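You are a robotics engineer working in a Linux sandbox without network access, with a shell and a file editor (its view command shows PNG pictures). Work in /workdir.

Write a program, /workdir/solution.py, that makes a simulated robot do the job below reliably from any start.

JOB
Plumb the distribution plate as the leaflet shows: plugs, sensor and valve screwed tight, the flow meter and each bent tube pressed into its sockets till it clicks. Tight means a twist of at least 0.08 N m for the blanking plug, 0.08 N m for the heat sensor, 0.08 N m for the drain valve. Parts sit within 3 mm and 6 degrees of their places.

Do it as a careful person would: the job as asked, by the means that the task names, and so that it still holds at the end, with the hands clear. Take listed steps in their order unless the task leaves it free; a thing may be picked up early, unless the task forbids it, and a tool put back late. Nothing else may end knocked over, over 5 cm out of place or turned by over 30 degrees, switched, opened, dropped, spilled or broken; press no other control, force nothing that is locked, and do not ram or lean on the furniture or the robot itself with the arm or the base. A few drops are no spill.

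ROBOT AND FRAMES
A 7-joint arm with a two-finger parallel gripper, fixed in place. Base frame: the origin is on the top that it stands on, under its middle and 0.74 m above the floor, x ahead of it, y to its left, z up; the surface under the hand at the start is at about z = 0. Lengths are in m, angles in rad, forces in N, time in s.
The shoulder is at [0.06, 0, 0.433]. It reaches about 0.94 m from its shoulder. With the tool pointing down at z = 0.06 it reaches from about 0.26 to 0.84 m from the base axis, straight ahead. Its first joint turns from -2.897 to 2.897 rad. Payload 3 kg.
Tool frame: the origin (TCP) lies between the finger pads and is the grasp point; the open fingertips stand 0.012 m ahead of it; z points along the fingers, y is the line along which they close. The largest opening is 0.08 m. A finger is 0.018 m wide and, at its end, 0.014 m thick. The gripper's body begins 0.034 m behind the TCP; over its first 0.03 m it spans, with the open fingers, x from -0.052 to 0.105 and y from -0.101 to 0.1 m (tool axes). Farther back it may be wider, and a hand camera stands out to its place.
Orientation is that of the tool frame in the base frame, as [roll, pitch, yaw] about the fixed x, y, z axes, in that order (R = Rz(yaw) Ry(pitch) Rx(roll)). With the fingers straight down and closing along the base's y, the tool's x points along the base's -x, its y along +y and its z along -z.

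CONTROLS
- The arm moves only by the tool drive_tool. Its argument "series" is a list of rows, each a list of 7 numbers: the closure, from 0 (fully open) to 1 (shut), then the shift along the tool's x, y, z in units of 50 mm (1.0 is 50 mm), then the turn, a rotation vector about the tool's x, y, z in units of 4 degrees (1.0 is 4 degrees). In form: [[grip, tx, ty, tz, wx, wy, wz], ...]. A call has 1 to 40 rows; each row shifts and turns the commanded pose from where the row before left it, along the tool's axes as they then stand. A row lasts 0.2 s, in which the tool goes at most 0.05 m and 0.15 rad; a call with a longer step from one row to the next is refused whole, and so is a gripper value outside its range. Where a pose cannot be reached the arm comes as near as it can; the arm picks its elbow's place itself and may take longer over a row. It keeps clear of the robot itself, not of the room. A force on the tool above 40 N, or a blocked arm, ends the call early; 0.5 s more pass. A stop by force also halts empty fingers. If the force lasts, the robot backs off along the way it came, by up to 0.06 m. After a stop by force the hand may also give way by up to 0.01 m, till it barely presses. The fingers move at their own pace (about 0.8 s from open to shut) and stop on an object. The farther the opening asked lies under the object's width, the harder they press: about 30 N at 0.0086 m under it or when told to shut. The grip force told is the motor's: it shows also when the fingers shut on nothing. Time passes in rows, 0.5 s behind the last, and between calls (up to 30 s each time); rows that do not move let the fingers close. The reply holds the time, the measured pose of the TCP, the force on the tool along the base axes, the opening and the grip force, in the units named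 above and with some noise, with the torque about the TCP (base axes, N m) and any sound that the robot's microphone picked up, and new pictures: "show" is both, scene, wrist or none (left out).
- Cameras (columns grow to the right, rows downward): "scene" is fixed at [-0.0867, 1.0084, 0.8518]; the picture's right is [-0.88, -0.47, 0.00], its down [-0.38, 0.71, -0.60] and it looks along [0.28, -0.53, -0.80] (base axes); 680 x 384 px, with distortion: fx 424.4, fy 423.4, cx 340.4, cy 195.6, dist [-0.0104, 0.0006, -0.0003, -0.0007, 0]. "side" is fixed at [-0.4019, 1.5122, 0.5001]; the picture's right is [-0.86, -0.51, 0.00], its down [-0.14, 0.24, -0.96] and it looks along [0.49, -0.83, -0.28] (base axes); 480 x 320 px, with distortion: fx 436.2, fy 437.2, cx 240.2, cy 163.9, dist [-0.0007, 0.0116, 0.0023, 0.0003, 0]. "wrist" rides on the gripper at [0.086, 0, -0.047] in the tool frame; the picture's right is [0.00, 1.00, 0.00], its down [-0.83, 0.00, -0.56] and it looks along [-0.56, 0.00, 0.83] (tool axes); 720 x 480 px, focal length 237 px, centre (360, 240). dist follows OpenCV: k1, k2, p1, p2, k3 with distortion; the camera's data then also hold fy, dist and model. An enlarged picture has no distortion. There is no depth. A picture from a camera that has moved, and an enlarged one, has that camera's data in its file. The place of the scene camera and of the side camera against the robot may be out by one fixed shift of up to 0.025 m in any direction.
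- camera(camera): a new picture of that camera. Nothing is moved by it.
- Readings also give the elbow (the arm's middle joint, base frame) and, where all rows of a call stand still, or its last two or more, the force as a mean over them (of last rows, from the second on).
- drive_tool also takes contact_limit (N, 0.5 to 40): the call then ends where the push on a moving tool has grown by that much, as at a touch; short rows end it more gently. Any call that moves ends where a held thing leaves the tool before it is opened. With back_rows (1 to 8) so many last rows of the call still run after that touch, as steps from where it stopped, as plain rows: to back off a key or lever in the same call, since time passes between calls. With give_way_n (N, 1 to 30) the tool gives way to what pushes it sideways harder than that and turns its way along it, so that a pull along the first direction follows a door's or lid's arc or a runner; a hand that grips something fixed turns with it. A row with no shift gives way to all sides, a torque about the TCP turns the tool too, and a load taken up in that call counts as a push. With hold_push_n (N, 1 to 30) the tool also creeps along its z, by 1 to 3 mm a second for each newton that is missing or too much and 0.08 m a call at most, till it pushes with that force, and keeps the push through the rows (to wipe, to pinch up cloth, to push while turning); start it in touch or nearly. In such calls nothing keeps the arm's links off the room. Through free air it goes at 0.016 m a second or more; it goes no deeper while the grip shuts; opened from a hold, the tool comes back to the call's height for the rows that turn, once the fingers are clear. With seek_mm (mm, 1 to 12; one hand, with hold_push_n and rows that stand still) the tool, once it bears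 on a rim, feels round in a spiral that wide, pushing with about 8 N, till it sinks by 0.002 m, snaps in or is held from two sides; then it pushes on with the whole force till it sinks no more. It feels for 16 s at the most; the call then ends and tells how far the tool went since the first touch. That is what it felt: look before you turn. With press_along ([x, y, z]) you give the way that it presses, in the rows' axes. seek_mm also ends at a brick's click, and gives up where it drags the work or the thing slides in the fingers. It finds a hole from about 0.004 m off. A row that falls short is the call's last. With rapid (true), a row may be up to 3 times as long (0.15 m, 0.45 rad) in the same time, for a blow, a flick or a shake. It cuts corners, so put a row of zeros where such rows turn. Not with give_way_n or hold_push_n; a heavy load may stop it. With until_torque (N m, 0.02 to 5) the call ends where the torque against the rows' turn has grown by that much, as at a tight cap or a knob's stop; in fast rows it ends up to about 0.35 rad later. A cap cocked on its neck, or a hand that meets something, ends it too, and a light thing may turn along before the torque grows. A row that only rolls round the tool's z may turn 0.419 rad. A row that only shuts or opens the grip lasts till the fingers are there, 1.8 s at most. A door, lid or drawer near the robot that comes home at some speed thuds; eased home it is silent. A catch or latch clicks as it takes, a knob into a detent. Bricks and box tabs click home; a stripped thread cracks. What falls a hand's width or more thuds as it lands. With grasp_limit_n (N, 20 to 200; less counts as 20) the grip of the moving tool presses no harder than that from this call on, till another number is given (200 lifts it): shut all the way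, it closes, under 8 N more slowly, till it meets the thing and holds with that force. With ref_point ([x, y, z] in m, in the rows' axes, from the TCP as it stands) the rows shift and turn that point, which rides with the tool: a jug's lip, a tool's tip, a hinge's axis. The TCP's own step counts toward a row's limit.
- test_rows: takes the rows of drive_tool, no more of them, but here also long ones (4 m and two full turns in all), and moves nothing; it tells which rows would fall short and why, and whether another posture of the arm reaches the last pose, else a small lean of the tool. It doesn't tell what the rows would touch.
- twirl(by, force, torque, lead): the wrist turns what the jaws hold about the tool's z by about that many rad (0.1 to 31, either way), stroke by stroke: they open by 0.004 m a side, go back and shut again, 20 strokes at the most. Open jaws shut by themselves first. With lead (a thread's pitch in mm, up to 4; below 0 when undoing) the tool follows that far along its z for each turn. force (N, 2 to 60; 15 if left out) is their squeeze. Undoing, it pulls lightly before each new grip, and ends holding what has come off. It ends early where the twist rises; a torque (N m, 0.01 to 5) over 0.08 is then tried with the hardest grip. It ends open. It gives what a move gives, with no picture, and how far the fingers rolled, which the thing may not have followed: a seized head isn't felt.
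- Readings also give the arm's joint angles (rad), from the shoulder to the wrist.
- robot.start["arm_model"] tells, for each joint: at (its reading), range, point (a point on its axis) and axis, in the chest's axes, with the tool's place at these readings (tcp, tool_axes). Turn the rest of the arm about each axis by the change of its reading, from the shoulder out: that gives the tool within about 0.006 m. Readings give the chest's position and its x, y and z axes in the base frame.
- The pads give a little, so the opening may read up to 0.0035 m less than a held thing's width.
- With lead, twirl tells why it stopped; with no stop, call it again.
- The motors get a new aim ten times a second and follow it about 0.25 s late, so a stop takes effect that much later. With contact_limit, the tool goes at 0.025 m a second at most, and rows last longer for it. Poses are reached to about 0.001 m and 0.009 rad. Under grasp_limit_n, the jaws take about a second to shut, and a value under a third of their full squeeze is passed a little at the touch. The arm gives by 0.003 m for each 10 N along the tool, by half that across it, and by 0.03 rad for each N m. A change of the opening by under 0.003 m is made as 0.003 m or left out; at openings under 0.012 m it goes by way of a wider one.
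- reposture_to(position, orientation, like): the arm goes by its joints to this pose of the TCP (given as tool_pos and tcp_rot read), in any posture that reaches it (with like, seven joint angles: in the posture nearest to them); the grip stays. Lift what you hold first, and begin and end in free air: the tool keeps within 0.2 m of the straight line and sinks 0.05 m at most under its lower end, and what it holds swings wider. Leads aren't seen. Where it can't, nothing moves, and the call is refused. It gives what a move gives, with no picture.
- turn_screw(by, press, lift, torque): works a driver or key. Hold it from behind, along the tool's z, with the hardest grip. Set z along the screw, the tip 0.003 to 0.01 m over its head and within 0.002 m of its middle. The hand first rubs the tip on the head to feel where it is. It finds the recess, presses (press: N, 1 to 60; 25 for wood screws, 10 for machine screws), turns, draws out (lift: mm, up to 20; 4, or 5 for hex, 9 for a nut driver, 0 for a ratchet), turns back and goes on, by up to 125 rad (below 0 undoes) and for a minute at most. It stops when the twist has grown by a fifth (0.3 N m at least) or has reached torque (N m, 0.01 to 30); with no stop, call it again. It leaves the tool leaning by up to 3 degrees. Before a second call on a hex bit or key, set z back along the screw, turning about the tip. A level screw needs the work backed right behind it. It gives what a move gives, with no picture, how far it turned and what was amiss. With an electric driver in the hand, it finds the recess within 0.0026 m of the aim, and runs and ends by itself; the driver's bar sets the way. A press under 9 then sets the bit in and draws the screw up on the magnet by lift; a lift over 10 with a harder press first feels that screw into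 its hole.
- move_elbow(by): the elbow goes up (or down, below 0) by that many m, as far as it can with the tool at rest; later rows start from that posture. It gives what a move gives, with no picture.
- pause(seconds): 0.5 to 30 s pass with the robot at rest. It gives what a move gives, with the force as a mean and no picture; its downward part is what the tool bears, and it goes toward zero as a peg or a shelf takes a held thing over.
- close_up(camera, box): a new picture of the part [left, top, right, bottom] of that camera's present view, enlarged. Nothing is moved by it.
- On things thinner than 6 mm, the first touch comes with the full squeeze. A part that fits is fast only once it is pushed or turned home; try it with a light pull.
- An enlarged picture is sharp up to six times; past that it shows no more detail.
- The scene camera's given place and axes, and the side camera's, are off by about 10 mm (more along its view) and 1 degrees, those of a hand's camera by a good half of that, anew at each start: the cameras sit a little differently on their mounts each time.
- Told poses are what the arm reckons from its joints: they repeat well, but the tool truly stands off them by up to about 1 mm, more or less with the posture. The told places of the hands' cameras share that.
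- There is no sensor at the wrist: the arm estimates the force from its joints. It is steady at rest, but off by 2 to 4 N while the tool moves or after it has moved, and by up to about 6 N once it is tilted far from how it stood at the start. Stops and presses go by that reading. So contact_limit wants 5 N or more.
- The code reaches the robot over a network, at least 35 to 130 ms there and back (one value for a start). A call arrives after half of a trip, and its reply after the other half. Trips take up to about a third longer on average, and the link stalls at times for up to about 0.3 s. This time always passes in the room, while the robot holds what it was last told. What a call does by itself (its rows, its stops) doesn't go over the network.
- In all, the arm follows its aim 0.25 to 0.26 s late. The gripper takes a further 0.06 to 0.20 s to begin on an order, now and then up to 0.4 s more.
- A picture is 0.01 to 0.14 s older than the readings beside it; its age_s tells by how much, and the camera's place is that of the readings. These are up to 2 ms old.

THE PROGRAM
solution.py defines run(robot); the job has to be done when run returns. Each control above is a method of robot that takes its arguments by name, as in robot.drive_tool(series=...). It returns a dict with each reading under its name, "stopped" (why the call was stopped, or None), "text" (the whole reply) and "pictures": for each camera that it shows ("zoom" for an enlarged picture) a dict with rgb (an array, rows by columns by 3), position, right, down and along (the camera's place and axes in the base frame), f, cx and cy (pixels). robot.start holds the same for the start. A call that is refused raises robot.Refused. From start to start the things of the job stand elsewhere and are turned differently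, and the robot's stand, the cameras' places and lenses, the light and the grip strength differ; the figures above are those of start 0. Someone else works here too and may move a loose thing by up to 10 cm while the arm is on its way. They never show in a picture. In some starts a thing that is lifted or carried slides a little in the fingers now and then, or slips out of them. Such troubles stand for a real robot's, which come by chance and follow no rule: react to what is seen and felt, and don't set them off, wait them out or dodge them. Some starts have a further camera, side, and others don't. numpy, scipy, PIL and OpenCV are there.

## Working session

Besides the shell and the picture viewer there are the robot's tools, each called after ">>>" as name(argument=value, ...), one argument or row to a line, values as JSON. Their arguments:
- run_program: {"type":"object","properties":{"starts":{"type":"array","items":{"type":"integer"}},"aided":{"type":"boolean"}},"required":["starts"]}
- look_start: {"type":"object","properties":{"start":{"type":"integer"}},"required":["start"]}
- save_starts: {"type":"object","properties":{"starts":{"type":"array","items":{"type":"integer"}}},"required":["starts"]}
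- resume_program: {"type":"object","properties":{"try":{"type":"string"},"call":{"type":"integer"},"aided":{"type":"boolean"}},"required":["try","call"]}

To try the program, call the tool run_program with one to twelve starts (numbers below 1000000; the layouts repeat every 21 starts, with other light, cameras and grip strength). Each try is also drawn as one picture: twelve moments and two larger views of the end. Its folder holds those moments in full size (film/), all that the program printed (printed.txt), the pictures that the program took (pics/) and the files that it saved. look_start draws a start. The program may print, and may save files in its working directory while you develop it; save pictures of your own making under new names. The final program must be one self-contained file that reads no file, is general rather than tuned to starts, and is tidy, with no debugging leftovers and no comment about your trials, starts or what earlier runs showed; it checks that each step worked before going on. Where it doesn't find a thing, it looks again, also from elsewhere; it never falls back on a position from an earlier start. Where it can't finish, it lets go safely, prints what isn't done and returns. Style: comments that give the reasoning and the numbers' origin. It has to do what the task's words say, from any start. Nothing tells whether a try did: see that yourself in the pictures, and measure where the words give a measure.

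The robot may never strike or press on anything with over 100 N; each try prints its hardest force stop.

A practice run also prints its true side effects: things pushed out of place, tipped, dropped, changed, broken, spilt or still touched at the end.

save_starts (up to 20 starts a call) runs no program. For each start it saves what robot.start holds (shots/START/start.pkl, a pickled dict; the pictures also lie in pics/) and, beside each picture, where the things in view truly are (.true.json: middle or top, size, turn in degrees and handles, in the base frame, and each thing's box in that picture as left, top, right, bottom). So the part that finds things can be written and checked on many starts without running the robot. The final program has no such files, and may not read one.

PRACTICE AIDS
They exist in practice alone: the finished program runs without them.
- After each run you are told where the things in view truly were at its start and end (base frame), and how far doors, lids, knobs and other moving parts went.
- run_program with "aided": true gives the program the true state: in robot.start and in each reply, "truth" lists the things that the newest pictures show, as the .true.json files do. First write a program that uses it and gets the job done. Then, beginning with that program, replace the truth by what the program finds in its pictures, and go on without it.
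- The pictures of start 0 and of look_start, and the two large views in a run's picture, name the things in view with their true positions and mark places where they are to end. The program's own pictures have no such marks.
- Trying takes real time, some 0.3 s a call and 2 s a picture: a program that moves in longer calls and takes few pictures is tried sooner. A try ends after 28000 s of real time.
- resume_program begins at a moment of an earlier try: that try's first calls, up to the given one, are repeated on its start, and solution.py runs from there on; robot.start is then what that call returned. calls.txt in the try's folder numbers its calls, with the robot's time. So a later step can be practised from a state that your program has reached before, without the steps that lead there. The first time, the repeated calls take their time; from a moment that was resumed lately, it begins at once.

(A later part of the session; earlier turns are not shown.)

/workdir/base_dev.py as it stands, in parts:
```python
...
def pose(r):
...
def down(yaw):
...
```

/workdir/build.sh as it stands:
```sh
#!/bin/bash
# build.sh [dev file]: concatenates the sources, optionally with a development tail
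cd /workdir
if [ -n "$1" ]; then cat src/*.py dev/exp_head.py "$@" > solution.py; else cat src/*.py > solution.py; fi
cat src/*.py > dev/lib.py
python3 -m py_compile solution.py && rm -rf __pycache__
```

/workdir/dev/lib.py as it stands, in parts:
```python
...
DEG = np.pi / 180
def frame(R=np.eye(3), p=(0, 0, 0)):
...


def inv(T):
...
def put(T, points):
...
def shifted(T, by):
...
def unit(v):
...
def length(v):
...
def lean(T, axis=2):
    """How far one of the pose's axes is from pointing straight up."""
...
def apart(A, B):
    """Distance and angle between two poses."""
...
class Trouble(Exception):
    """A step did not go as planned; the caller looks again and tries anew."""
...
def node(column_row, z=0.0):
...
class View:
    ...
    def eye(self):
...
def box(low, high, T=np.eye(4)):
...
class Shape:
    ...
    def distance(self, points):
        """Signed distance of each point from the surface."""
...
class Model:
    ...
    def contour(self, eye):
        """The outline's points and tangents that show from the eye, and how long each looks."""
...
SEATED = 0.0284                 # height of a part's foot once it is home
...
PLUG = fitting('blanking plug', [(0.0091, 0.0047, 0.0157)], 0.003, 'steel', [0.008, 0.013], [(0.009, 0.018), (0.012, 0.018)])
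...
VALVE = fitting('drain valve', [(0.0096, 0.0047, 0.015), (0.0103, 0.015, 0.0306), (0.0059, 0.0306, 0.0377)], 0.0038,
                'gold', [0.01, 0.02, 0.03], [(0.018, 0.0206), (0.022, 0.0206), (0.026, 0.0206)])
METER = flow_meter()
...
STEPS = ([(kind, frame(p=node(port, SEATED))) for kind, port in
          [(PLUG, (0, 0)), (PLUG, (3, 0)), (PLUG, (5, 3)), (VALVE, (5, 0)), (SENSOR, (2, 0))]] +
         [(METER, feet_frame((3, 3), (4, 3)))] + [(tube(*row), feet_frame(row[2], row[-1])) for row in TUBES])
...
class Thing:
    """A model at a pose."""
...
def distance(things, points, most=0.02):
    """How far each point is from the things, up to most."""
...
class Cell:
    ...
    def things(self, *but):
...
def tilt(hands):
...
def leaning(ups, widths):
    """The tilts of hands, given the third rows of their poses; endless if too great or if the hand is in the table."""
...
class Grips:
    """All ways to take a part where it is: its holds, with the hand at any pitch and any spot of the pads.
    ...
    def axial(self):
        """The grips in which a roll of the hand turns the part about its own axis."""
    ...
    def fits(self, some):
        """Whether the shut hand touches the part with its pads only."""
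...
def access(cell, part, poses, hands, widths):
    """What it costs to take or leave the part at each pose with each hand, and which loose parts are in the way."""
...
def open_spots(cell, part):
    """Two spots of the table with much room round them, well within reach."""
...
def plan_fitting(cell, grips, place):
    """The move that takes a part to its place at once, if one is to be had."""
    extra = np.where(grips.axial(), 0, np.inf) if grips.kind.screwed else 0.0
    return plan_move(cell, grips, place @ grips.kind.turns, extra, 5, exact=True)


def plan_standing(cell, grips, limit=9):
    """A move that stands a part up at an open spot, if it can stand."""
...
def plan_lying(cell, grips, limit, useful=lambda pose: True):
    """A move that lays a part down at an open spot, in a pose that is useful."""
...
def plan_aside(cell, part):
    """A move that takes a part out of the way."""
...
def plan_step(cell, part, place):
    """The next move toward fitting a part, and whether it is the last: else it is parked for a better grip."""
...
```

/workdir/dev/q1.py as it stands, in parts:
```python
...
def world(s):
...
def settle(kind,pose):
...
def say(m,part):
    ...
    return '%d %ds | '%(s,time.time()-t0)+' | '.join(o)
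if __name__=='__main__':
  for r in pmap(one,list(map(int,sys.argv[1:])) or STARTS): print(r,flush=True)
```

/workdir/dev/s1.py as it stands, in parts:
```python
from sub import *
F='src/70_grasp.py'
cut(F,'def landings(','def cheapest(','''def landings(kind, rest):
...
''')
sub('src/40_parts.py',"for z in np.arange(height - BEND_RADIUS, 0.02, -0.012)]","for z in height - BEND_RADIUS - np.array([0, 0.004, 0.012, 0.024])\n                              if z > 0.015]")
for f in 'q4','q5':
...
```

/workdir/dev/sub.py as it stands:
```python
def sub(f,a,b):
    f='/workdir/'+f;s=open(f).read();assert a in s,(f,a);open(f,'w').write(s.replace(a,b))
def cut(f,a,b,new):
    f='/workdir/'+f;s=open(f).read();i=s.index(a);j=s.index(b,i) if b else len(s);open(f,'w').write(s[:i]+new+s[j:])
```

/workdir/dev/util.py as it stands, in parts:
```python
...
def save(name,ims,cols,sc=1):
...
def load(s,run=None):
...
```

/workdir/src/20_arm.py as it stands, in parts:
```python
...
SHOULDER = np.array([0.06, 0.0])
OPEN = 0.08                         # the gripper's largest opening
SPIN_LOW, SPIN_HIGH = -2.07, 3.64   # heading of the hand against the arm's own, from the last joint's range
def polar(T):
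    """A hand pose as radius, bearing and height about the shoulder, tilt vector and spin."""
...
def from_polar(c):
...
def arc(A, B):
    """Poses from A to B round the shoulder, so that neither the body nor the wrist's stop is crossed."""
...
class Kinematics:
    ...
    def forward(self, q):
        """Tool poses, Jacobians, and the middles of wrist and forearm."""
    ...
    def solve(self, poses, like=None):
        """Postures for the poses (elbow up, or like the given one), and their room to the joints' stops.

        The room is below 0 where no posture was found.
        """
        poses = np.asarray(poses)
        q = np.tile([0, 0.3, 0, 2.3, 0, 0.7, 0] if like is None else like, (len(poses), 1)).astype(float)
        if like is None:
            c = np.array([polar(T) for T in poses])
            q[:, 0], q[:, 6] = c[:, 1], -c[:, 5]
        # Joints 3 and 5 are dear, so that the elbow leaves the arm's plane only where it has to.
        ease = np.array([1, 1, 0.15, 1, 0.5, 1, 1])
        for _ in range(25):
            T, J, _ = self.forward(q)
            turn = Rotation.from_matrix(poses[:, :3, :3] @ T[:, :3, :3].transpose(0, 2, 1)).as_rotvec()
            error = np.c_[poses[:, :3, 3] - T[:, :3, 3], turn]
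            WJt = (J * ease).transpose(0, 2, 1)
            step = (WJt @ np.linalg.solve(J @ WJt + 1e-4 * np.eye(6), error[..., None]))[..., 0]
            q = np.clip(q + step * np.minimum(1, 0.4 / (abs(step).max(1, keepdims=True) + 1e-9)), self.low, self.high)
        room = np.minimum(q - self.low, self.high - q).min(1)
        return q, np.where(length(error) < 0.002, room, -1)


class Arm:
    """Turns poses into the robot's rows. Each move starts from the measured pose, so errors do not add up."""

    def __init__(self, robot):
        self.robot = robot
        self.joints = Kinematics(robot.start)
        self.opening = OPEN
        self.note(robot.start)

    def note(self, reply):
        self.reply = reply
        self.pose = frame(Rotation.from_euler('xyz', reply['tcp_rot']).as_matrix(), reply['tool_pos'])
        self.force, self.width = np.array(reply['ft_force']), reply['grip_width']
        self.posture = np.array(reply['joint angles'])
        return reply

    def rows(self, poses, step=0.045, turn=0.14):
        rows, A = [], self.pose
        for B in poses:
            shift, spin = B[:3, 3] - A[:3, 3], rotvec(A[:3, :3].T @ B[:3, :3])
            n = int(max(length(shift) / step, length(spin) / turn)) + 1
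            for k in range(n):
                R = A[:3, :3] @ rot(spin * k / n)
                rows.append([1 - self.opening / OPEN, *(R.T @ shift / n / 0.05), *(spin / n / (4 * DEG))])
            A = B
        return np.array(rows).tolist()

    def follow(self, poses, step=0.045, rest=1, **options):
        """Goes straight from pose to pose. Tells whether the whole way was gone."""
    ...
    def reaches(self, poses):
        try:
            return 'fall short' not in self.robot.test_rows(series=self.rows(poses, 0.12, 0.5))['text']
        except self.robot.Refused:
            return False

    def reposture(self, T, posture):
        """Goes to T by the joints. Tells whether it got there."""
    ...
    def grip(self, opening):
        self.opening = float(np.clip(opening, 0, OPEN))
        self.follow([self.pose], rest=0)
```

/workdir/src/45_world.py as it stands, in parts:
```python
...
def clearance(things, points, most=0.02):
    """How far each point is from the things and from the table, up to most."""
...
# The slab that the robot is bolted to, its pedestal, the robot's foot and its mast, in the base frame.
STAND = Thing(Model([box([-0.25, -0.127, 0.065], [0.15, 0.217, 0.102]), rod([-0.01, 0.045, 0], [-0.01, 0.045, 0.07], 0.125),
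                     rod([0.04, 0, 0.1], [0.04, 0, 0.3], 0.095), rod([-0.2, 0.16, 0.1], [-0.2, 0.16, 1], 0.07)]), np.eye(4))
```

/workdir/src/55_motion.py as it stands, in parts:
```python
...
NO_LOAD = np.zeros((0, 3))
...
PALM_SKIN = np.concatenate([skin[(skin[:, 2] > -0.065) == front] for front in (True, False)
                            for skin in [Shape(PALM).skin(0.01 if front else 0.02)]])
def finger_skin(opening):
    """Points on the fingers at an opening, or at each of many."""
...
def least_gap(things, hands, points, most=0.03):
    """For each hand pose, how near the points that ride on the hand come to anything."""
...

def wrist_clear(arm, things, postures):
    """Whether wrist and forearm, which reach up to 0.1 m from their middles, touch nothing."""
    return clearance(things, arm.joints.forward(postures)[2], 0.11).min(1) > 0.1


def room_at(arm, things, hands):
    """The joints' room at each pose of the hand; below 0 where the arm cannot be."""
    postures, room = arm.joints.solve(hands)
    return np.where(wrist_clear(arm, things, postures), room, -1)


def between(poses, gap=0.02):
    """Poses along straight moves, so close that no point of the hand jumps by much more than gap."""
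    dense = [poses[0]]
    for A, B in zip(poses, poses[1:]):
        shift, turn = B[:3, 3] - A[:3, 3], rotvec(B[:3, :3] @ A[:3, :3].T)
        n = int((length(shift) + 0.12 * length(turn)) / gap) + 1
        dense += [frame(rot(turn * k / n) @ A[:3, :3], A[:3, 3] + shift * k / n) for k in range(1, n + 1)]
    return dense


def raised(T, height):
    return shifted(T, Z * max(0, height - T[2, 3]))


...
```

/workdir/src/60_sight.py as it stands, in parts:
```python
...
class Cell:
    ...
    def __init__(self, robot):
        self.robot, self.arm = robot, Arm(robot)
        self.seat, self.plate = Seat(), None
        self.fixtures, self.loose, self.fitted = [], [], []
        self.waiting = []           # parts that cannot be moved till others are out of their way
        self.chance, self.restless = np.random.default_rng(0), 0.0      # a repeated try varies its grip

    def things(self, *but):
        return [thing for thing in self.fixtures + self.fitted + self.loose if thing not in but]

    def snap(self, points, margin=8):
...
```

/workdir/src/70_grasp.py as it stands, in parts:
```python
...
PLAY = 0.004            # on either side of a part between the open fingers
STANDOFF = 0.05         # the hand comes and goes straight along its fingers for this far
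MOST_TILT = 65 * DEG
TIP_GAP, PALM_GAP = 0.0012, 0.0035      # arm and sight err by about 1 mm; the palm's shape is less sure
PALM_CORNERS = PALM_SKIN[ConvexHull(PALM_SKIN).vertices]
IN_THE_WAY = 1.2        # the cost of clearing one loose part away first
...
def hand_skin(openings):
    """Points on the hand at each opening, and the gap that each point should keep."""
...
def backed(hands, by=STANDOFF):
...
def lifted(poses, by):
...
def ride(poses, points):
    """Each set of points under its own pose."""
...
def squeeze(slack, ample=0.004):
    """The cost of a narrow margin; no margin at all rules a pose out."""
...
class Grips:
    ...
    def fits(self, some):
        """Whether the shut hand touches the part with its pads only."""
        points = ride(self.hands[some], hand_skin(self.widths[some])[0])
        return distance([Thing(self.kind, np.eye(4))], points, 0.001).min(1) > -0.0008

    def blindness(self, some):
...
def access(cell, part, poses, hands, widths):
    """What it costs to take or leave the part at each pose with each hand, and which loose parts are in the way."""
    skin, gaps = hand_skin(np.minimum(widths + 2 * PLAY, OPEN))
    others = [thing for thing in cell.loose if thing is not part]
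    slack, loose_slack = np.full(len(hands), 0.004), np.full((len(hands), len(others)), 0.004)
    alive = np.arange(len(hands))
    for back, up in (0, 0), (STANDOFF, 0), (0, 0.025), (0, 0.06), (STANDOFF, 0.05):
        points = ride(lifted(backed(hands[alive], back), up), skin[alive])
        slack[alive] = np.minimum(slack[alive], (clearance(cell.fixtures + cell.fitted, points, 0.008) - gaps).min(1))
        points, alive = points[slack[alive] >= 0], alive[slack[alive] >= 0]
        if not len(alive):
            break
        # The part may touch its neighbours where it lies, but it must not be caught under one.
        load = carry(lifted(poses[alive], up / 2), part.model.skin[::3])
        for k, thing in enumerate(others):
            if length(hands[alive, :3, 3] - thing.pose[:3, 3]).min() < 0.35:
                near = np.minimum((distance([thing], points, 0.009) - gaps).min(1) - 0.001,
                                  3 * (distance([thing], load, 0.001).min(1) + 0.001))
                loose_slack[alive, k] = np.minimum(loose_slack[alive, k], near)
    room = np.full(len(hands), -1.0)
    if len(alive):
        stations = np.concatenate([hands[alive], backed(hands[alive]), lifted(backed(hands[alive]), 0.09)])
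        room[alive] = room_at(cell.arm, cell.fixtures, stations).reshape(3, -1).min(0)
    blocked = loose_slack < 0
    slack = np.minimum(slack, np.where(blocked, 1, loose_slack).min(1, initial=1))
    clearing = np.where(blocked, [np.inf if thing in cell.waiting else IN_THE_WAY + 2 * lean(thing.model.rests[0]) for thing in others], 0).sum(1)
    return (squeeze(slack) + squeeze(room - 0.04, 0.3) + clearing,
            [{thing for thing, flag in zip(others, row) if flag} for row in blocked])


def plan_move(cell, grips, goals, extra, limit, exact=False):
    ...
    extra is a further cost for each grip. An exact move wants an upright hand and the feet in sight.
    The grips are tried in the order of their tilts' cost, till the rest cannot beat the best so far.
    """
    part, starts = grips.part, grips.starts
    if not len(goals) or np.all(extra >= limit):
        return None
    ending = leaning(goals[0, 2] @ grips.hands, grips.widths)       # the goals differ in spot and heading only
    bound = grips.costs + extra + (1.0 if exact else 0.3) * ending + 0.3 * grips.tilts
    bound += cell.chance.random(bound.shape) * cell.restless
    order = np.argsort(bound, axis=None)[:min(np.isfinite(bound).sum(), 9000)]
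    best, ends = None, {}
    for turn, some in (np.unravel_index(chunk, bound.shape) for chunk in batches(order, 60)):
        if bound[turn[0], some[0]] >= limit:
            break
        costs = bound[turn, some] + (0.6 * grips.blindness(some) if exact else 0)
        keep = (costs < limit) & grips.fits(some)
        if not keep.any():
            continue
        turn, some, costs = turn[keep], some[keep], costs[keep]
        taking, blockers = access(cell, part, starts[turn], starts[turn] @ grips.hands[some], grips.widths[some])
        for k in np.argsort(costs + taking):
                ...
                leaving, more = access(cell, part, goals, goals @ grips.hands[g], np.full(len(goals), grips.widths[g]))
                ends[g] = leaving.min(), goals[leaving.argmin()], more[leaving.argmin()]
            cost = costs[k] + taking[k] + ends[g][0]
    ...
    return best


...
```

```bash
cd /workdir/dev; cat > /tmp/ed.py <<'E'
import sys;sys.path.insert(0,'/workdir/dev')
from sub import *
sub('src/45_world.py',"box([-0.25, -0.127, 0.065], [0.15, 0.217, 0.102])","box([-0.25, -0.1305, 0.065], [0.1475, 0.2165, 0.102])")
sub('src/20_arm.py',"""        room = np.minimum(q - self.low, self.high - q).min(1)
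        return q, np.where(length(error) < 0.002, room, -1)
""","""        room = np.minimum(q - self.low, self.high - q).min(1)
        return q, np.where(length(error) < 0.002, room, -1)

    def reach_folded(self, poses):
        \"\"\"Which poses close to the body are reached with the elbow swung out, as the robot does by itself.\"\"\"
        c = np.array([polar(T) for T in poses])
        like = np.array([1.4, -0.55, -2.0, 2.9, -1.7, 0.5, 1.1]) + np.c_[c[:, 1], 0 * c[:, :5], -c[:, 5]]
        like[:, 6] = np.minimum(like[:, 6], self.high[6])
        return (self.solve(poses, like)[1] >= 0) & (c[:, 0] > 0.205)
""")
sub('src/20_arm.py',"q = np.tile([0, 0.3, 0, 2.3, 0, 0.7, 0] if like is None else like, (len(poses), 1)).astype(float)",
 "q = np.zeros((len(poses), 7)) + ([0, 0.3, 0, 2.3, 0, 0.7, 0] if like is None else like)")
sub('src/20_arm.py',"""        self.opening = OPEN
        self.note(robot.start)
""","""        self.opening, self.sounds = OPEN, []
        self.note(robot.start)
""")
sub('src/20_arm.py',"""        self.posture = np.array(reply['joint angles'])
""","""        self.posture = np.array(reply['joint angles'])
        self.sounds += [line for line in reply['text'].splitlines() if line.startswith('heard')]
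""")
cut('src/55_motion.py','def wrist_clear','def between','''def wrist_clear(arm, things, postures):
    """Whether wrist and forearm, which reach up to 0.1 m from their middles, touch nothing.

    The robot keeps them off its own stand by itself.
    """
    return clearance([thing for thing in things if thing is not STAND], arm.joints.forward(postures)[2], 0.11).min(1) > 0.1


def room_at(arm, things, hands):
    """The joints' room at each pose of the hand; below 0 where the arm cannot be, and little where it has to fold."""
    hands = np.asarray(hands)
    postures, room = arm.joints.solve(hands)
    room = np.where(wrist_clear(arm, things, postures), room, -1)
    near = (room < 0.05) & (length(hands[:, :2, 3] - SHOULDER) < 0.33)
    if near.any():
        room[near] = np.where(arm.joints.reach_folded(hands[near]), 0.05, room[near])
    return room


''')
cut('src/55_motion.py','def raised',None,'''def way_up(arm, things, T, height):
    """Two poses on the way from T to the height: straight up as far as the arm can, then to where it has room."""
    column = [shifted(T, Z * rise) for rise in np.arange(height - T[2, 3], 0, -0.02)] + [T]
    inward = np.r_[unit(T[:2, 3] - SHOULDER), 0] * np.sign(0.55 - polar(T)[0])      # the arm is at ease 0.55 m out
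    level = [shifted(column[0], inward * s) for s in np.arange(0, 0.17, 0.02)]
    top = column[np.argmax(np.r_[room_at(arm, things, column)[:-1], 0] >= 0)]
    return top, level[np.argmax(arm.joints.solve(level)[1] > 0.03)]


def travel(arm, goal, things, load=NO_LOAD):
    """Takes the hand up, over and down to the goal, by the lowest way that is clear.

    load holds the points of what is carried. A carried part stays low, so that it would not fall far;
    the empty hand stays above the tallest part, since parts may have been moved since they were seen.
    """
    points = np.r_[PALM_SKIN, finger_skin(arm.width), load]
    hanging = max(-(points @ T[2, :3]).min() for T in (arm.pose, goal))
    lowest = hanging + (0.05 if len(load) else 0.12)
    for height in np.arange(max(lowest, min(arm.pose[2, 3], goal[2, 3])), 0.5, 0.02):
        (top, here), (over, there) = way_up(arm, things, arm.pose, height), way_up(arm, things, goal, height)
        (final,), room = arm.joints.solve([there])
        if room[0] < 0 or least_gap(things, between([top, here]) + between([there, over]), points).min() < 0.004:
            continue
        # Rows are the more exact way, but they let the elbow wander; a move by the joints puts it back.
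        (now,), _ = arm.joints.solve([here], arm.posture)
        swept = np.linspace(now, final, int(abs(final - now).sum() / 0.06) + 2)
        by_joints = (least_gap(things, arm.joints.forward(swept)[0], points).min() >= 0.025 and
                     wrist_clear(arm, things, swept).all())
        if by_joints and not len(load) and go_by_joints(arm, [top, here], there, final, [over, goal]):
            return
        path = [here, *arc(here, there)]
        if (least_gap(things, between(path), points).min() >= 0.015 and room_at(arm, things, between(path, 0.06)).min() >= 0
                and arm.reaches([top, *path, over, goal])):
            return go(arm, [top, *path, over, goal])
        if by_joints and len(load) and go_by_joints(arm, [top, here], there, final, [over, goal]):
            return
    raise Trouble('no clear way to a pose')


def go(arm, poses, step=0.045, rest=1):
    """A move that nothing is expected to stop."""
    if not arm.follow(poses, step, rest):
        raise Trouble(f"the arm was stopped: {arm.reply['stopped']}")


def go_by_joints(arm, up, there, posture, down):
    if apart(up[-1], arm.pose)[0] > 0.002:
        go(arm, up)
    if not arm.reposture(there, posture):
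        return False
    if apart(down[-1], there)[0] > 0.002:
        if not arm.reaches(down):
            raise Trouble('a pose is out of reach')
        go(arm, down)
    return True


def feel(arm, pose, limit=10):
    """Goes slowly to the pose, and stops at a touch. Tells whether it got there.

    The force reading jumps by some N when the arm sets off, so only a second stop at the same place counts.
    """
    last = np.inf
    for _ in range(5):
        if arm.follow([pose], 0.003, contact_limit=limit):
            return True
        left = apart(arm.pose, pose)[0]
        if left > last - 0.001:
            break
        last = left
    return False
''')
sub('src/20_arm.py',"""            n = int(max(length(shift) / step, length(spin) / turn)) + 1
""","""            n = int(np.ceil(max(length(shift) / step, length(spin) / turn)))
""")
sub('src/20_arm.py',"self.follow([self.pose], rest=0)","self.follow([])")
sub('src/20_arm.py',"""        try:
            return 'fall short' not in self.robot.test_rows(series=self.rows(poses, 0.12, 0.5))['text']""","""        try:
            rows = self.rows(poses, 0.12, 0.5)
            return not rows or 'fall short' not in self.robot.test_rows(series=rows)['text']""")
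sub('src/70_grasp.py',"lifted(backed(hands[alive]), 0.09)","lifted(backed(hands[alive]), 0.03)")
E
python3 /tmp/ed.py; cd ..; ./build.sh; cat > dev/q9.py <<'E'
from util import *
d,c=load(25);K=c.arm.joints
rs=np.arange(.16,.36,.01)
for spin in -1.5,0,1.5,3:
  o=[]
  for z in .02,.06,.1,.12,.15,.2,.25,.3:
    H=np.array([from_polar([r,.1,z,0,0,spin]) for r in rs]);room=room_at(c.arm,[],H)
    o.append('%.2f'%rs[np.argmax(room>=0)]+('' if (room[np.argmax(room>=0):]>=0).all() else '!'))
  print(spin,*o)
E
cd dev; python3 q9.py
```

```text
-1.5 0.24 0.22 0.26 0.28 0.29 0.30 0.30 0.29
0 0.21 0.21 0.21 0.21 0.23 0.27 0.27 0.26
1.5 0.21 0.21 0.21 0.21 0.23 0.27 0.27 0.26
3 0.21 0.21 0.21 0.21 0.23 0.27 0.27 0.26
```

```bash
cd /workdir/dev; cat > /tmp/ed.py <<'E'
import sys;sys.path.insert(0,'/workdir/dev')
from sub import *
cut('src/20_arm.py',"        like = np.array([1.4,","        return (self.solve(poses, like)",'''        side = np.sign(c[:, 5] - (SPIN_LOW + SPIN_HIGH) / 2)       # the one that unwinds the last joint
        like = [0, -0.55, 0, 2.9, 0, 0.5, 0] + np.outer(side, [1.4, 0, -2.0, 0, -1.7, 0, 1.1])
        like[:, [0, 6]] += c[:, [1, 5]] * [1, -1]
''')
# planner: twirl sweep, shunned hands, the part itself on the way in
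sub('src/70_grasp.py',"""    return (squeeze(slack) + squeeze(room - 0.04, 0.3) + clearing,
""","""    shunned = sum((abs(hands - failed)[:, :3] < [0.25, 0.25, 0.25, 0.015]).all((1, 2)) for failed in cell.failed)
    return (squeeze(slack) + squeeze(room - 0.04, 0.3) + clearing + 0.7 * shunned,
""")
sub('src/70_grasp.py',"""    bound += cell.chance.random(bound.shape) * cell.restless
""","")
sub('src/70_grasp.py',"""                ends[g] = leaving.min()""","""                if exact and grips.kind.screwed:        # a stroke takes the hand on through the goals before it
                    sweep = [np.arange(len(goals)) - k for k in range(round(STROKE * len(goals) / 2 / np.pi) + 1)]
                    leaving, more = leaving[sweep].max(0), [set().union(*(more[i] for i in row)) for row in zip(*sweep)]
                ends[g] = leaving.min()""")
sub('src/70_grasp.py',"""MOST_TILT = 65 * DEG
""","""MOST_TILT = 65 * DEG
STROKE = 60 * DEG       # one turn of the hand in screwing; short enough for the port next to the robot's stand
""")
sub('src/70_grasp.py','''        """Whether the shut hand touches the part with its pads only."""
        points = ride(self.hands[some], hand_skin(self.widths[some])[0])
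        return distance([Thing(self.kind, np.eye(4))], points, 0.001).min(1) > -0.0008
''','''        """Whether the hand gets round the part, and touches it with its pads only."""
        shut, wide = hand_skin(self.widths[some])[0], hand_skin(self.widths[some] + PLAY)[0]
        points = np.concatenate([ride(self.hands[some], shut), ride(backed(self.hands[some], 0.025), wide)], 1)
        return distance([Thing(self.kind, np.eye(4))], points, 0.001).min(1) > -0.0008
''')
sub('src/60_sight.py',"""        self.chance, self.restless = np.random.default_rng(0), 0.0      # a repeated try varies its grip
""","""        self.failed = []            # poses of the hand that did not work, so that a new try differs
        self.held = None
""")
sub('src/60_sight.py',"""        return [thing for thing in self.fixtures + self.fitted + self.loose if thing not in but]
""","""        return [thing for thing in self.fixtures + self.fitted + self.loose if thing not in but]
""")
E
python3 /tmp/ed.py; cd ..; ./build.sh; cd dev; python3 q9.py; timeout 570 python3 q3.py
```

```text
-1.5 0.21 0.21 0.21 0.21 0.23 0.27 0.27 0.27
0 0.21 0.21 0.21 0.21 0.23 0.27 0.27 0.27
1.5 0.21 0.21 0.21 0.21 0.23 0.27 0.27 0.26
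3 0.21 0.21 0.21 0.21 0.23 0.27 0.27 0.26
21 35s n15 | plug [1.46 t0/0 !gold t] > gold:1.00 t0/0 > 0.26 t0/0 | valve [5.00 t37/37 !orange] > orange:1.93 t46/18 lean64 > 1.66 t30/29 > 0.22 t0/0 16s | meter FAIL | orange 0.83 t51/15
22 8s n14 | plug [1.46 t0/0 !gold t] > gold:1.00 t0/0 > 0.26 t0/0
23 21s n18 | plug [1.83 t0/0 !gold t] > gold:1.00 t0/0 > 0.63 t0/0 | plug 1.54 t0/0 > 0.26 t0/0 | valve 2.04 t30/29 > 0.35 t0/0 | sensor 1.74 t30/29 > 0.11 t0/0 | meter 1.72 t1/1 lean88 > 1.63 t50/39
24 7s n14 | plug 2.02 t22/22 > 0.26 t0/0
25 31s n19 | valve [5.04 t44/44 !orange] > orange:1.99 t52/25 lean64 > 1.58 t44/44 > 1.00 t0/0 > 1.00 t0/0 > 1.00 t0/0 > 1.00 t0/0 > 1.00 t0/0 24s | orange 0.97 t37/37
26 49s n20 | plug 1.91 t14/14 > 1.62 t0/0 > 1.62 t0/0 > 1.62 t0/0 > 1.62 t0/0 > 1.62 t0/0 > 1.62 t0/0 20s | meter [3.66 t0/0 !orange] > orange:1.68 t8/3 lean64 > 0.20 t0/0 17s | orange 1.15 t42/46
27 10s n17 | plug 1.67 t0/0 > 0.26 t0/0 | plug 2.06 t0/0 lean90 > 2.51 t49/28 lean11 > 0.26 t0/0 | meter 1.83 t2/2 lean92 > 1.33 t50/40
28 23s n15 | valve [4.94 t30/29 !orange] > orange:2.00 t52/25 lean64 > 1.48 t30/29 > 0.52 t0/0 15s | orange 0.83 t51/23
29 8s n15 | plug [4.01 t13/52 lean12 !white ] > white:1.01 t0/0 > 2.81 t13/52 lean12 > 0.26 t0/0
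30 11s n15 | plug [1.46 t0/0 !gold t] > gold:1.01 t2/0 > 0.26 t0/0 | plug [1.47 t0/0 !red tu] > red:1.16 t15/14 > 0.27 t0/0 | meter 2.21 t25/64
31 12s n16 | valve 1.44 t37/37 > 0.31 t0/0 | sensor 1.51 t30/29 > 0.11 t0/0 | meter 3.10 t20/64 lean5 > 0.09 t0/0
32 10s n14 | plug 1.89 t7/7 > 0.26 t0/0 | plug 0.84 t0/0 | valve 1.25 t17/0 | orange 1.10 t30/39
33 29s n16 | valve 1.24 t22/22 > 0.52 t0/0 | blue [5.94 t59/60 !orange] > orange:1.97 t52/25 lean64 > 2.48 t59/60 > 0.19 t0/0 18s | orange 0.93 t46/20
35 7s n15 | sensor 1.61 t22/22 > 0.11 t0/0 | meter 2.03 t26/64 > 0.09 t0/0
36 16s n12 | plug [1.70 t18/0 !drain ] > STUCK valve | valve FAIL | sensor 1.61 t22/22 > 0.11 t0/0
37 10s n15 | plug 1.47 t14/15 > 0.26 t0/0 | valve 1.61 t22/22 > 0.31 t0/0
38 5s n14 | meter 1.78 t2/2 lean93 > 1.33 t49/39
39 7s n14 | plug 1.55 t30/29 > 0.26 t0/0
40 9s n15 | plug [1.46 t0/0 !gold t] > gold:1.00 t0/0 > 0.26 t0/0 | plug 1.90 t22/22 > 0.26 t0/0
41 6s n13 | 
```

```bash
cd /workdir/dev; cat > q9.py <<'E'
from q1 import *
for s,kind,port in (25,VALVE,(5,0)),(26,PLUG,(5,3)),(28,VALVE,(5,0)):
    c=world(s);part=[p for p in c.loose if p.model is kind][0]
    part.pose=frame(p=open_spots(c,part)[0]);g=Grips(part);goals=c.plate@frame(p=node(port,SEATED))@kind.turns
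    for i in np.flatnonzero(g.axial()):
        l,b=access(c,part,goals,goals@g.hands[i],np.full(24,g.widths[i]))
        print(s,g.hands[i][2,3].round(4),g.fits(np.array([i])),' '.join('%.1f'%x if x<9 else '-' for x in l))
    print([(t.model is STAND.model,(least_gap([t],goals@g.hands[i],PALM_SKIN)*1000).round().astype(int)) for t in c.fixtures if least_gap([t],goals@g.hands[i],PALM_SKIN).min()<.01])
    print(room_at(c.arm,c.fixtures,goals@g.hands[i]))
c=world(21);part=[p for p in c.loose if p.model is METER][0];g=Grips(part);print(len(g.hands),g.fits(np.arange(0,len(g.hands),3)).mean(),part.pose)
E
python3 q9.py
```

```text
25 0.021 [ True] - - - - 0.4 0.5 - - - - - - - - - - - 0.5 - - - - - -
25 0.0255 [ True] - - - - 0.4 0.5 - - - - - - - - - - - 0.5 - - - - - -
25 0.025 [ True] - - - - 0.4 0.5 - - - - - - - - - - - 0.5 - - - - - -
25 0.0295 [ True] - - - - 0.4 0.5 - - - - - - - - - - - 0.5 - - - - - -
25 0.029 [ True] - - - - 0.4 0.5 - - - - - - - - - - - 0.5 - - - - - -
25 0.0335 [ True] - - - - 0.4 0.5 - - - - - - - - - - - 0.5 - - - - - -
[(True, array([ 3,  3,  3,  3,  8,  6, -6, -6, -6, -6, -6,  2,  0,  0,  0,  0,  0,  6, -6, -6, -6, -6, -6,  2]))]
[0.05 0.05 0.05 0.05 0.05 0.05 0.05 0.05 0.05 0.05 0.05 0.05 0.05 0.05 0.05 0.05 0.05 0.05 0.05 0.05 0.05 0.05 0.05 0.05]
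26 0.0165 [ True] 3.6 0.1 0.1 3.6 3.8 - - 3.9 3.6 3.6 3.6 3.6 3.6 0.1 0.1 3.6 3.6 3.6 3.6 3.6 3.6 3.6 3.6 3.6
26 0.015 [ True] 3.6 0.2 0.2 3.6 3.8 - - 3.9 3.6 3.6 3.6 3.6 3.6 0.2 0.2 3.6 3.6 3.6 3.6 3.6 3.6 3.6 3.6 3.6
26 0.0195 [ True] 3.5 0.1 0.0 3.5 3.7 - - 3.7 3.5 3.5 3.5 3.5 3.5 0.1 0.0 3.5 3.5 3.5 3.5 3.5 3.5 3.5 3.5 3.5
[]
[0.57 0.57 0.57 0.39 0.12 0.   0.   0.1  0.36 0.57 0.57 0.57 0.57 0.57 0.57 0.57 0.57 0.57 0.57 0.57 0.57 0.57 0.57 0.57]
28 0.021 [ True] 0.4 0.4 0.4 0.4 0.4 0.4 0.4 0.4 0.4 0.4 0.4 0.4 0.4 0.4 0.4 0.4 0.4 0.4 0.4 0.4 0.4 0.4 0.4 0.4
28 0.0255 [ True] 0.4 0.4 0.4 0.4 0.4 0.4 0.4 0.4 0.4 0.4 0.4 0.4 0.4 0.4 0.4 0.4 0.4 0.4 0.4 0.4 0.4 0.4 0.4 0.4
28 0.025 [ True] 0.4 0.4 0.4 0.4 0.4 0.4 0.4 0.4 0.4 0.4 0.4 0.4 0.4 0.4 0.4 0.4 0.4 0.4 0.4 0.4 0.4 0.4 0.4 0.4
28 0.0295 [ True] 0.4 0.4 0.4 0.4 0.4 0.4 0.4 0.4 0.4 0.4 0.4 0.4 0.4 0.4 0.4 0.4 0.4 0.4 0.4 0.4 0.4 0.4 0.4 0.4
28 0.029 [ True] 0.4 0.4 0.4 0.4 0.4 0.4 0.4 0.4 0.4 0.4 0.4 0.4 0.4 0.4 0.4 0.4 0.4 0.4 0.4 0.4 0.4 0.4 0.4 0.4
28 0.0335 [ True] 0.4 0.4 0.4 0.4 0.4 0.4 0.4 0.4 0.4 0.4 0.4 0.4 0.4 0.4 0.4 0.4 0.4 0.4 0.4 0.4 0.4 0.4 0.4 0.4
[]
[0.05 0.05 0.05 0.05 0.05 0.05 0.05 0.05 0.05 0.05 0.05 0.05 0.05 0.05 0.05 0.05 0.05 0.05 0.05 0.05 0.05 0.05 0.05 0.05]
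230 0.987012987012987 [[ 0.07  0.01  1.    0.43]
 [ 1.    0.01 -0.07  0.23]
 [-0.01  1.   -0.01  0.01]
 [ 0.    0.    0.    1.  ]]
```

```bash
cd /workdir/dev; cat > /tmp/ed.py <<'E'
import sys;sys.path.insert(0,'/workdir/dev')
from sub import *
sub('src/40_parts.py',"[(0.018, 0.0206), (0.022, 0.0206), (0.026, 0.0206)]","[(0.018, 0.0206), (0.023, 0.0206), (0.028, 0.0206)]")
sub('src/70_grasp.py',"extra, 5, exact=True)","extra, 7, exact=True)")
E
python3 /tmp/ed.py; ../build.sh; cat > q9.py <<'E'
from q1 import *
import lib
c=world(21);part=[p for p in c.loose if p.model is METER][0];g=Grips(part);P=c.plate@STEPS[5][1]
print([(t.model.name,t.pose[:3,3]*1e3) for t in c.loose if length(t.pose[:3,3]-part.pose[:3,3])<.15])
print(say(plan_fitting(c,g,P),part),say(plan_standing(c,g),part),say(plan_lying(c,g,9),part))
goals=P@METER.turns
e=leaning(goals[0,2]@g.hands,g.widths);ok=np.flatnonzero(np.isfinite(e))
for i in ok:
    H=part.pose@g.hands[i]
    a,b=access(c,part,part.pose[None],H[None],g.widths[[i]]);l,m=access(c,part,goals,goals@g.hands[i],g.widths[[i,i]])
    print(i,g.widths[i].round(3),int(tilt(H)/DEG),int(e[i]/DEG),g.fits(np.array([i])),a,[t.model.name for t in b[0]],l)
E
python3 q9.py | head -50
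```

```text
[('red tube', array([478., 153.,   0.])), ('blanking plug', array([448., 339.,   0.])), ('flow meter', array([431.63, 232.49,  13.42]))]
- - 3.05 t4/4 lean90 !red tu
48 0.072 35 55 [ True] [inf] [] [inf inf]
49 0.072 35 55 [ True] [inf] [] [inf inf]
51 0.072 40 50 [ True] [inf] [] [inf inf]
52 0.072 40 50 [ True] [inf] [] [inf inf]
53 0.072 45 45 [ True] [inf] [] [inf inf]
54 0.072 45 45 [ True] [inf] [] [inf inf]
55 0.072 50 40 [ True] [inf] [] [ 0. inf]
56 0.072 50 40 [ True] [inf] [] [ 0. inf]
57 0.072 55 35 [ True] [inf] [] [ 0. inf]
115 0.072 30 60 [ True] [inf] [] [inf  0.]
116 0.072 30 60 [ True] [inf] [] [ inf 0.26]
```

```bash
cd /workdir/dev; cat > q9.py <<'E'
from q1 import *
import lib
s=int(sys.argv[1]);N=int(sys.argv[2])
c=world(s)
for kind,place in STEPS[:N]:
    part=[p for p in c.loose if p.model is kind][0];P=c.plate@place
    for it in range(5):
        c.waiting=[];m,last=plan_step(c,part,P);p=part
        while m.blockers:
            c.waiting.append(p);p=min(m.blockers,key=lambda b:-b.model.size);last=False;m=plan_aside(c,p)
        p.pose=m.goal if last else settle(p.model,m.goal)
        if last: break
    c.loose.remove(part);c.fitted.append(Thing(kind,P))
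c.waiting=[]
print([(t.model.name,put(inv(c.plate),put(t.pose,t.model.middle))*1e3) for t in c.loose])
kind,place=STEPS[N];part=[p for p in c.loose if p.model is kind][0];P=c.plate@place;g=Grips(part)
print(put(inv(c.plate),open_spots(c,part)),[lean(r)/DEG for r in kind.rests])
pm=lib.plan_move
def spy(cell,grips,goals,extra,limit,exact=False):
    m=pm(cell,grips,goals,extra,limit,exact);print('  ',put(inv(c.plate),grips.starts[0][:3,3])*1e3,'->',len(goals),int(lean(goals[0])/DEG) if len(goals) else '',exact,round(limit,2),m and (round(m.cost,2),put(inv(c.plate),m.goal[:3,3])*1e3,[b.model.name for b in m.blockers]));return m
lib.plan_move=spy
try: plan_step(c,part,P)
except Trouble as e: print(e)
E
python3 q9.py 21 5 | head -70
```

```text
[('red tube', array([301.81, 208.5 ,  23.45])), ('blue tube', array([-101.15,  174.03,   23.61])), ('gold tube', array([-159.98, -258.16,   34.43])), ('green tube', array([-301.95,    9.78,   38.62])), ('white tube', array([ 143.3 , -215.69,   23.32])), ('orange tube', array([   0.  , -247.29,    7.51])), ('silver tube', array([-348.95,   10.72,   49.64])), ('flow meter', array([223.89, 182.68,  13.21]))]
[[ 0.12  0.15 -0.  ]
 [-0.1  -0.17 -0.  ]] [np.float64(0.0), np.float64(70.70668960982479), np.float64(70.70668957196325), np.float64(78.04065216734067), np.float64(78.04065216734067), np.float64(90.0), np.float64(90.0), np.float64(135.00000004051424)]
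   [222.37 162.04  13.36] -> 2 0 True 7 None
   [222.37 162.04  13.36] -> 24 0 False 9 None
   [222.37 162.04  13.36] -> 24 2 False 9 None
   [222.37 162.04  13.36] -> 24 3 False 9 None
   [222.37 162.04  13.36] -> 24 0 False 9 None
   [222.37 162.04  13.36] -> 24 5 False 9 None
   [222.37 162.04  13.36] -> 24 6 False 9 None
   [222.37 162.04  13.36] -> 24 2 False 9 None
   [222.37 162.04  13.36] -> 24 3 False 9 None
   [222.37 162.04  13.36] -> 24 0 False 9 None
   [222.37 162.04  13.36] -> 24 5 False 9 None
   [222.37 162.04  13.36] -> 24 6 False 9 None
   [222.37 162.04  13.36] -> 24 2 False 9 None
   [222.37 162.04  13.36] -> 24 3 False 9 None
   [222.37 162.04  13.36] -> 24 5 False 9 None
   [222.37 162.04  13.36] -> 24 6 False 9 None
   [222.37 162.04  13.36] -> 24 90 False 9 (np.float64(3.05), array([118.49, 133.17,  16.48]), ['red tube'])
   [118.49 133.17  13.97] -> 24 0 False 4.5 None
   [118.49 133.17  13.97] -> 24 2 False 4.5 None
   [118.49 133.17  13.97] -> 24 3 False 4.5 None
   [118.49 133.17  13.97] -> 24 0 False 4.5 None
   [118.49 133.17  13.97] -> 24 5 False 4.5 None
   [118.49 133.17  13.97] -> 24 6 False 4.5 None
   [118.49 133.17  13.97] -> 24 2 False 4.5 None
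   [118.49 133.17  13.97] -> 24 3 False 4.5 None
   [118.49 133.17  13.97] -> 24 0 False 4.5 None
   [118.49 133.17  13.97] -> 24 5 False 4.5 None
   [118.49 133.17  13.97] -> 24 6 False 4.5 None
   [118.49 133.17  13.97] -> 24 2 False 4.5 None
   [118.49 133.17  13.97] -> 24 3 False 4.5 None
   [118.49 133.17  13.97] -> 24 5 False 4.5 None
   [118.49 133.17  13.97] -> 24 6 False 4.5 None
   [118.49 133.17  13.97] -> 2 0 True 7 None
   [222.37 162.04  13.36] -> 21 90 False 9 (np.float64(3.05), array([131.65, 170.93,  16.49]), ['red tube'])
   [131.64 170.93  13.98] -> 24 0 False 4.5 None
   [131.64 170.93  13.98] -> 24 2 False 4.5 None
   [131.64 170.93  13.98] -> 24 3 False 4.5 None
   [131.64 170.93  13.98] -> 24 0 False 4.5 None
   [131.64 170.93  13.98] -> 24 5 False 4.5 None
   [131.64 170.93  13.98] -> 24 6 False 4.5 None
   [131.64 170.93  13.98] -> 24 2 False 4.5 None
   [131.64 170.93  13.98] -> 24 3 False 4.5 None
   [131.64 170.93  13.98] -> 24 0 False 4.5 None
   [131.64 170.93  13.98] -> 24 5 False 4.5 None
   [131.64 170.93  13.98] -> 24 6 False 4.5 None
   [131.64 170.93  13.98] -> 24 2 False 4.5 None
   [131.64 170.93  13.98] -> 24 3 False 4.5 None
   [131.64 170.93  13.98] -> 24 5 False 4.5 None
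   [131.64 170.93  13.98] -> 24 6 False 4.5 None
   [131.64 170.93  13.98] -> 2 0 True 7 None
   [222.37 162.04  13.36] -> 18 90 False 9 (np.float64(3.05), array([-101.51, -186.83,   16.43]), ['red tube'])
   [-101.51 -186.83   13.92] -> 24 0 False 4.5 None
   [-101.51 -186.83   13.92] -> 24 2 False 4.5 None
   [-101.51 -186.83   13.92] -> 24 3 False 4.5 None
   [-101.51 -186.83   13.92] -> 24 0 False 4.5 None
   [-101.51 -186.83   13.92] -> 24 5 False 4.5 None
   [-101.51 -186.83   13.92] -> 24 6 False 4.5 None
   [-101.51 -186.83   13.92] -> 24 2 False 4.5 None
   [-101.51 -186.83   13.92] -> 24 3 False 4.5 None
   [-101.51 -186.83   13.92] -> 24 0 False 4.5 None
   [-101.51 -186.83   13.92] -> 24 5 False 4.5 None
   [-101.51 -186.83   13.92] -> 24 6 False 4.5 None
   [-101.51 -186.83   13.92] -> 24 2 False 4.5 None
   [-101.51 -186.83   13.92] -> 24 3 False 4.5 None
   [-101.51 -186.83   13.92] -> 24 5 False 4.5 None
   [-101.51 -186.83   13.92] -> 24 6 False 4.5 None
   [-101.51 -186.83   13.92] -> 2 0 True 7 None
```

```bash
cd /workdir/dev; cat > q10.py <<'E'
from q1 import *
import matplotlib;matplotlib.use('Agg');import matplotlib.pyplot as plt
S=[21,23,25,26,28,29,32,33,36]
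f,ax=plt.subplots(3,3,figsize=(16,12))
for s,a in zip(S,ax.ravel()):
    c=world(s);xs,ys=np.arange(-.6,.7,.005),np.arange(-.45,.42,.005)
    P=put(c.plate,np.stack(list(np.meshgrid(xs,ys))+[np.zeros((len(ys),len(xs)))],-1))
    H=sum((distance(c.things(),P+Z*z,.01)<.003)*1. for z in np.arange(.005,.12,.01))
    a.imshow(H**.5,origin='lower',extent=[xs[0],xs[-1],ys[0],ys[-1]],cmap='Greys');a.contour(xs,ys,length(P[...,:2]-SHOULDER),[.25,.43,.63,.78]);a.set_title(str(s))
    sp=put(inv(c.plate),open_spots(c,[p for p in c.loose if p.model is METER][0]));a.plot(sp[:,0],sp[:,1],'ro')
plt.tight_layout();plt.savefig('/workdir/pics/spots.png',dpi=80)
E
python3 q10.py
```

```text
Traceback (most recent call last):
  File "/workdir/dev/q10.py", line 2, in <module>
    import matplotlib;matplotlib.use('Agg');import matplotlib.pyplot as plt
    ^^^^^^^^^^^^^^^^^
ModuleNotFoundError: No module named 'matplotlib'
```

View /workdir/pics/spots.png

```text
The path /workdir/pics/spots.png does not exist. Please provide a valid path.
```

```bash
cd /workdir/dev; cat > q10.py <<'E'
from q1 import *
S=[21,23,25,26,28,29,32,33,36];ims=[]
def topmap(c,spots=()):
    xs,ys=np.arange(-.6,.7,.003),np.arange(.42,-.45,-.003)
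    P=put(c.plate,np.stack(list(np.meshgrid(xs,ys))+[np.zeros((len(ys),len(xs)))],-1))
    H=sum((distance(c.things(),P+Z*z,.01)<.003)*1. for z in np.arange(.005,.12,.01))
    im=np.dstack([255-70*H**.5]*3);r=length(P[...,:2]-SHOULDER)
    for R in .25,.43,.63,.78: im[abs(r-R)<.002]=[0,150,0]
    im[np.argmin(abs(ys+.39))]=[0,0,255]
    for p in spots: im[length(P-p)<.012]=[255,0,0]
    return im
if __name__=='__main__':
  for s in S:
    c=world(s);ims.append(topmap(c,open_spots(c,[p for p in c.loose if p.model is METER][0])))
  save('spots',ims,3)
E
python3 q10.py
```

```text
(no output)
```

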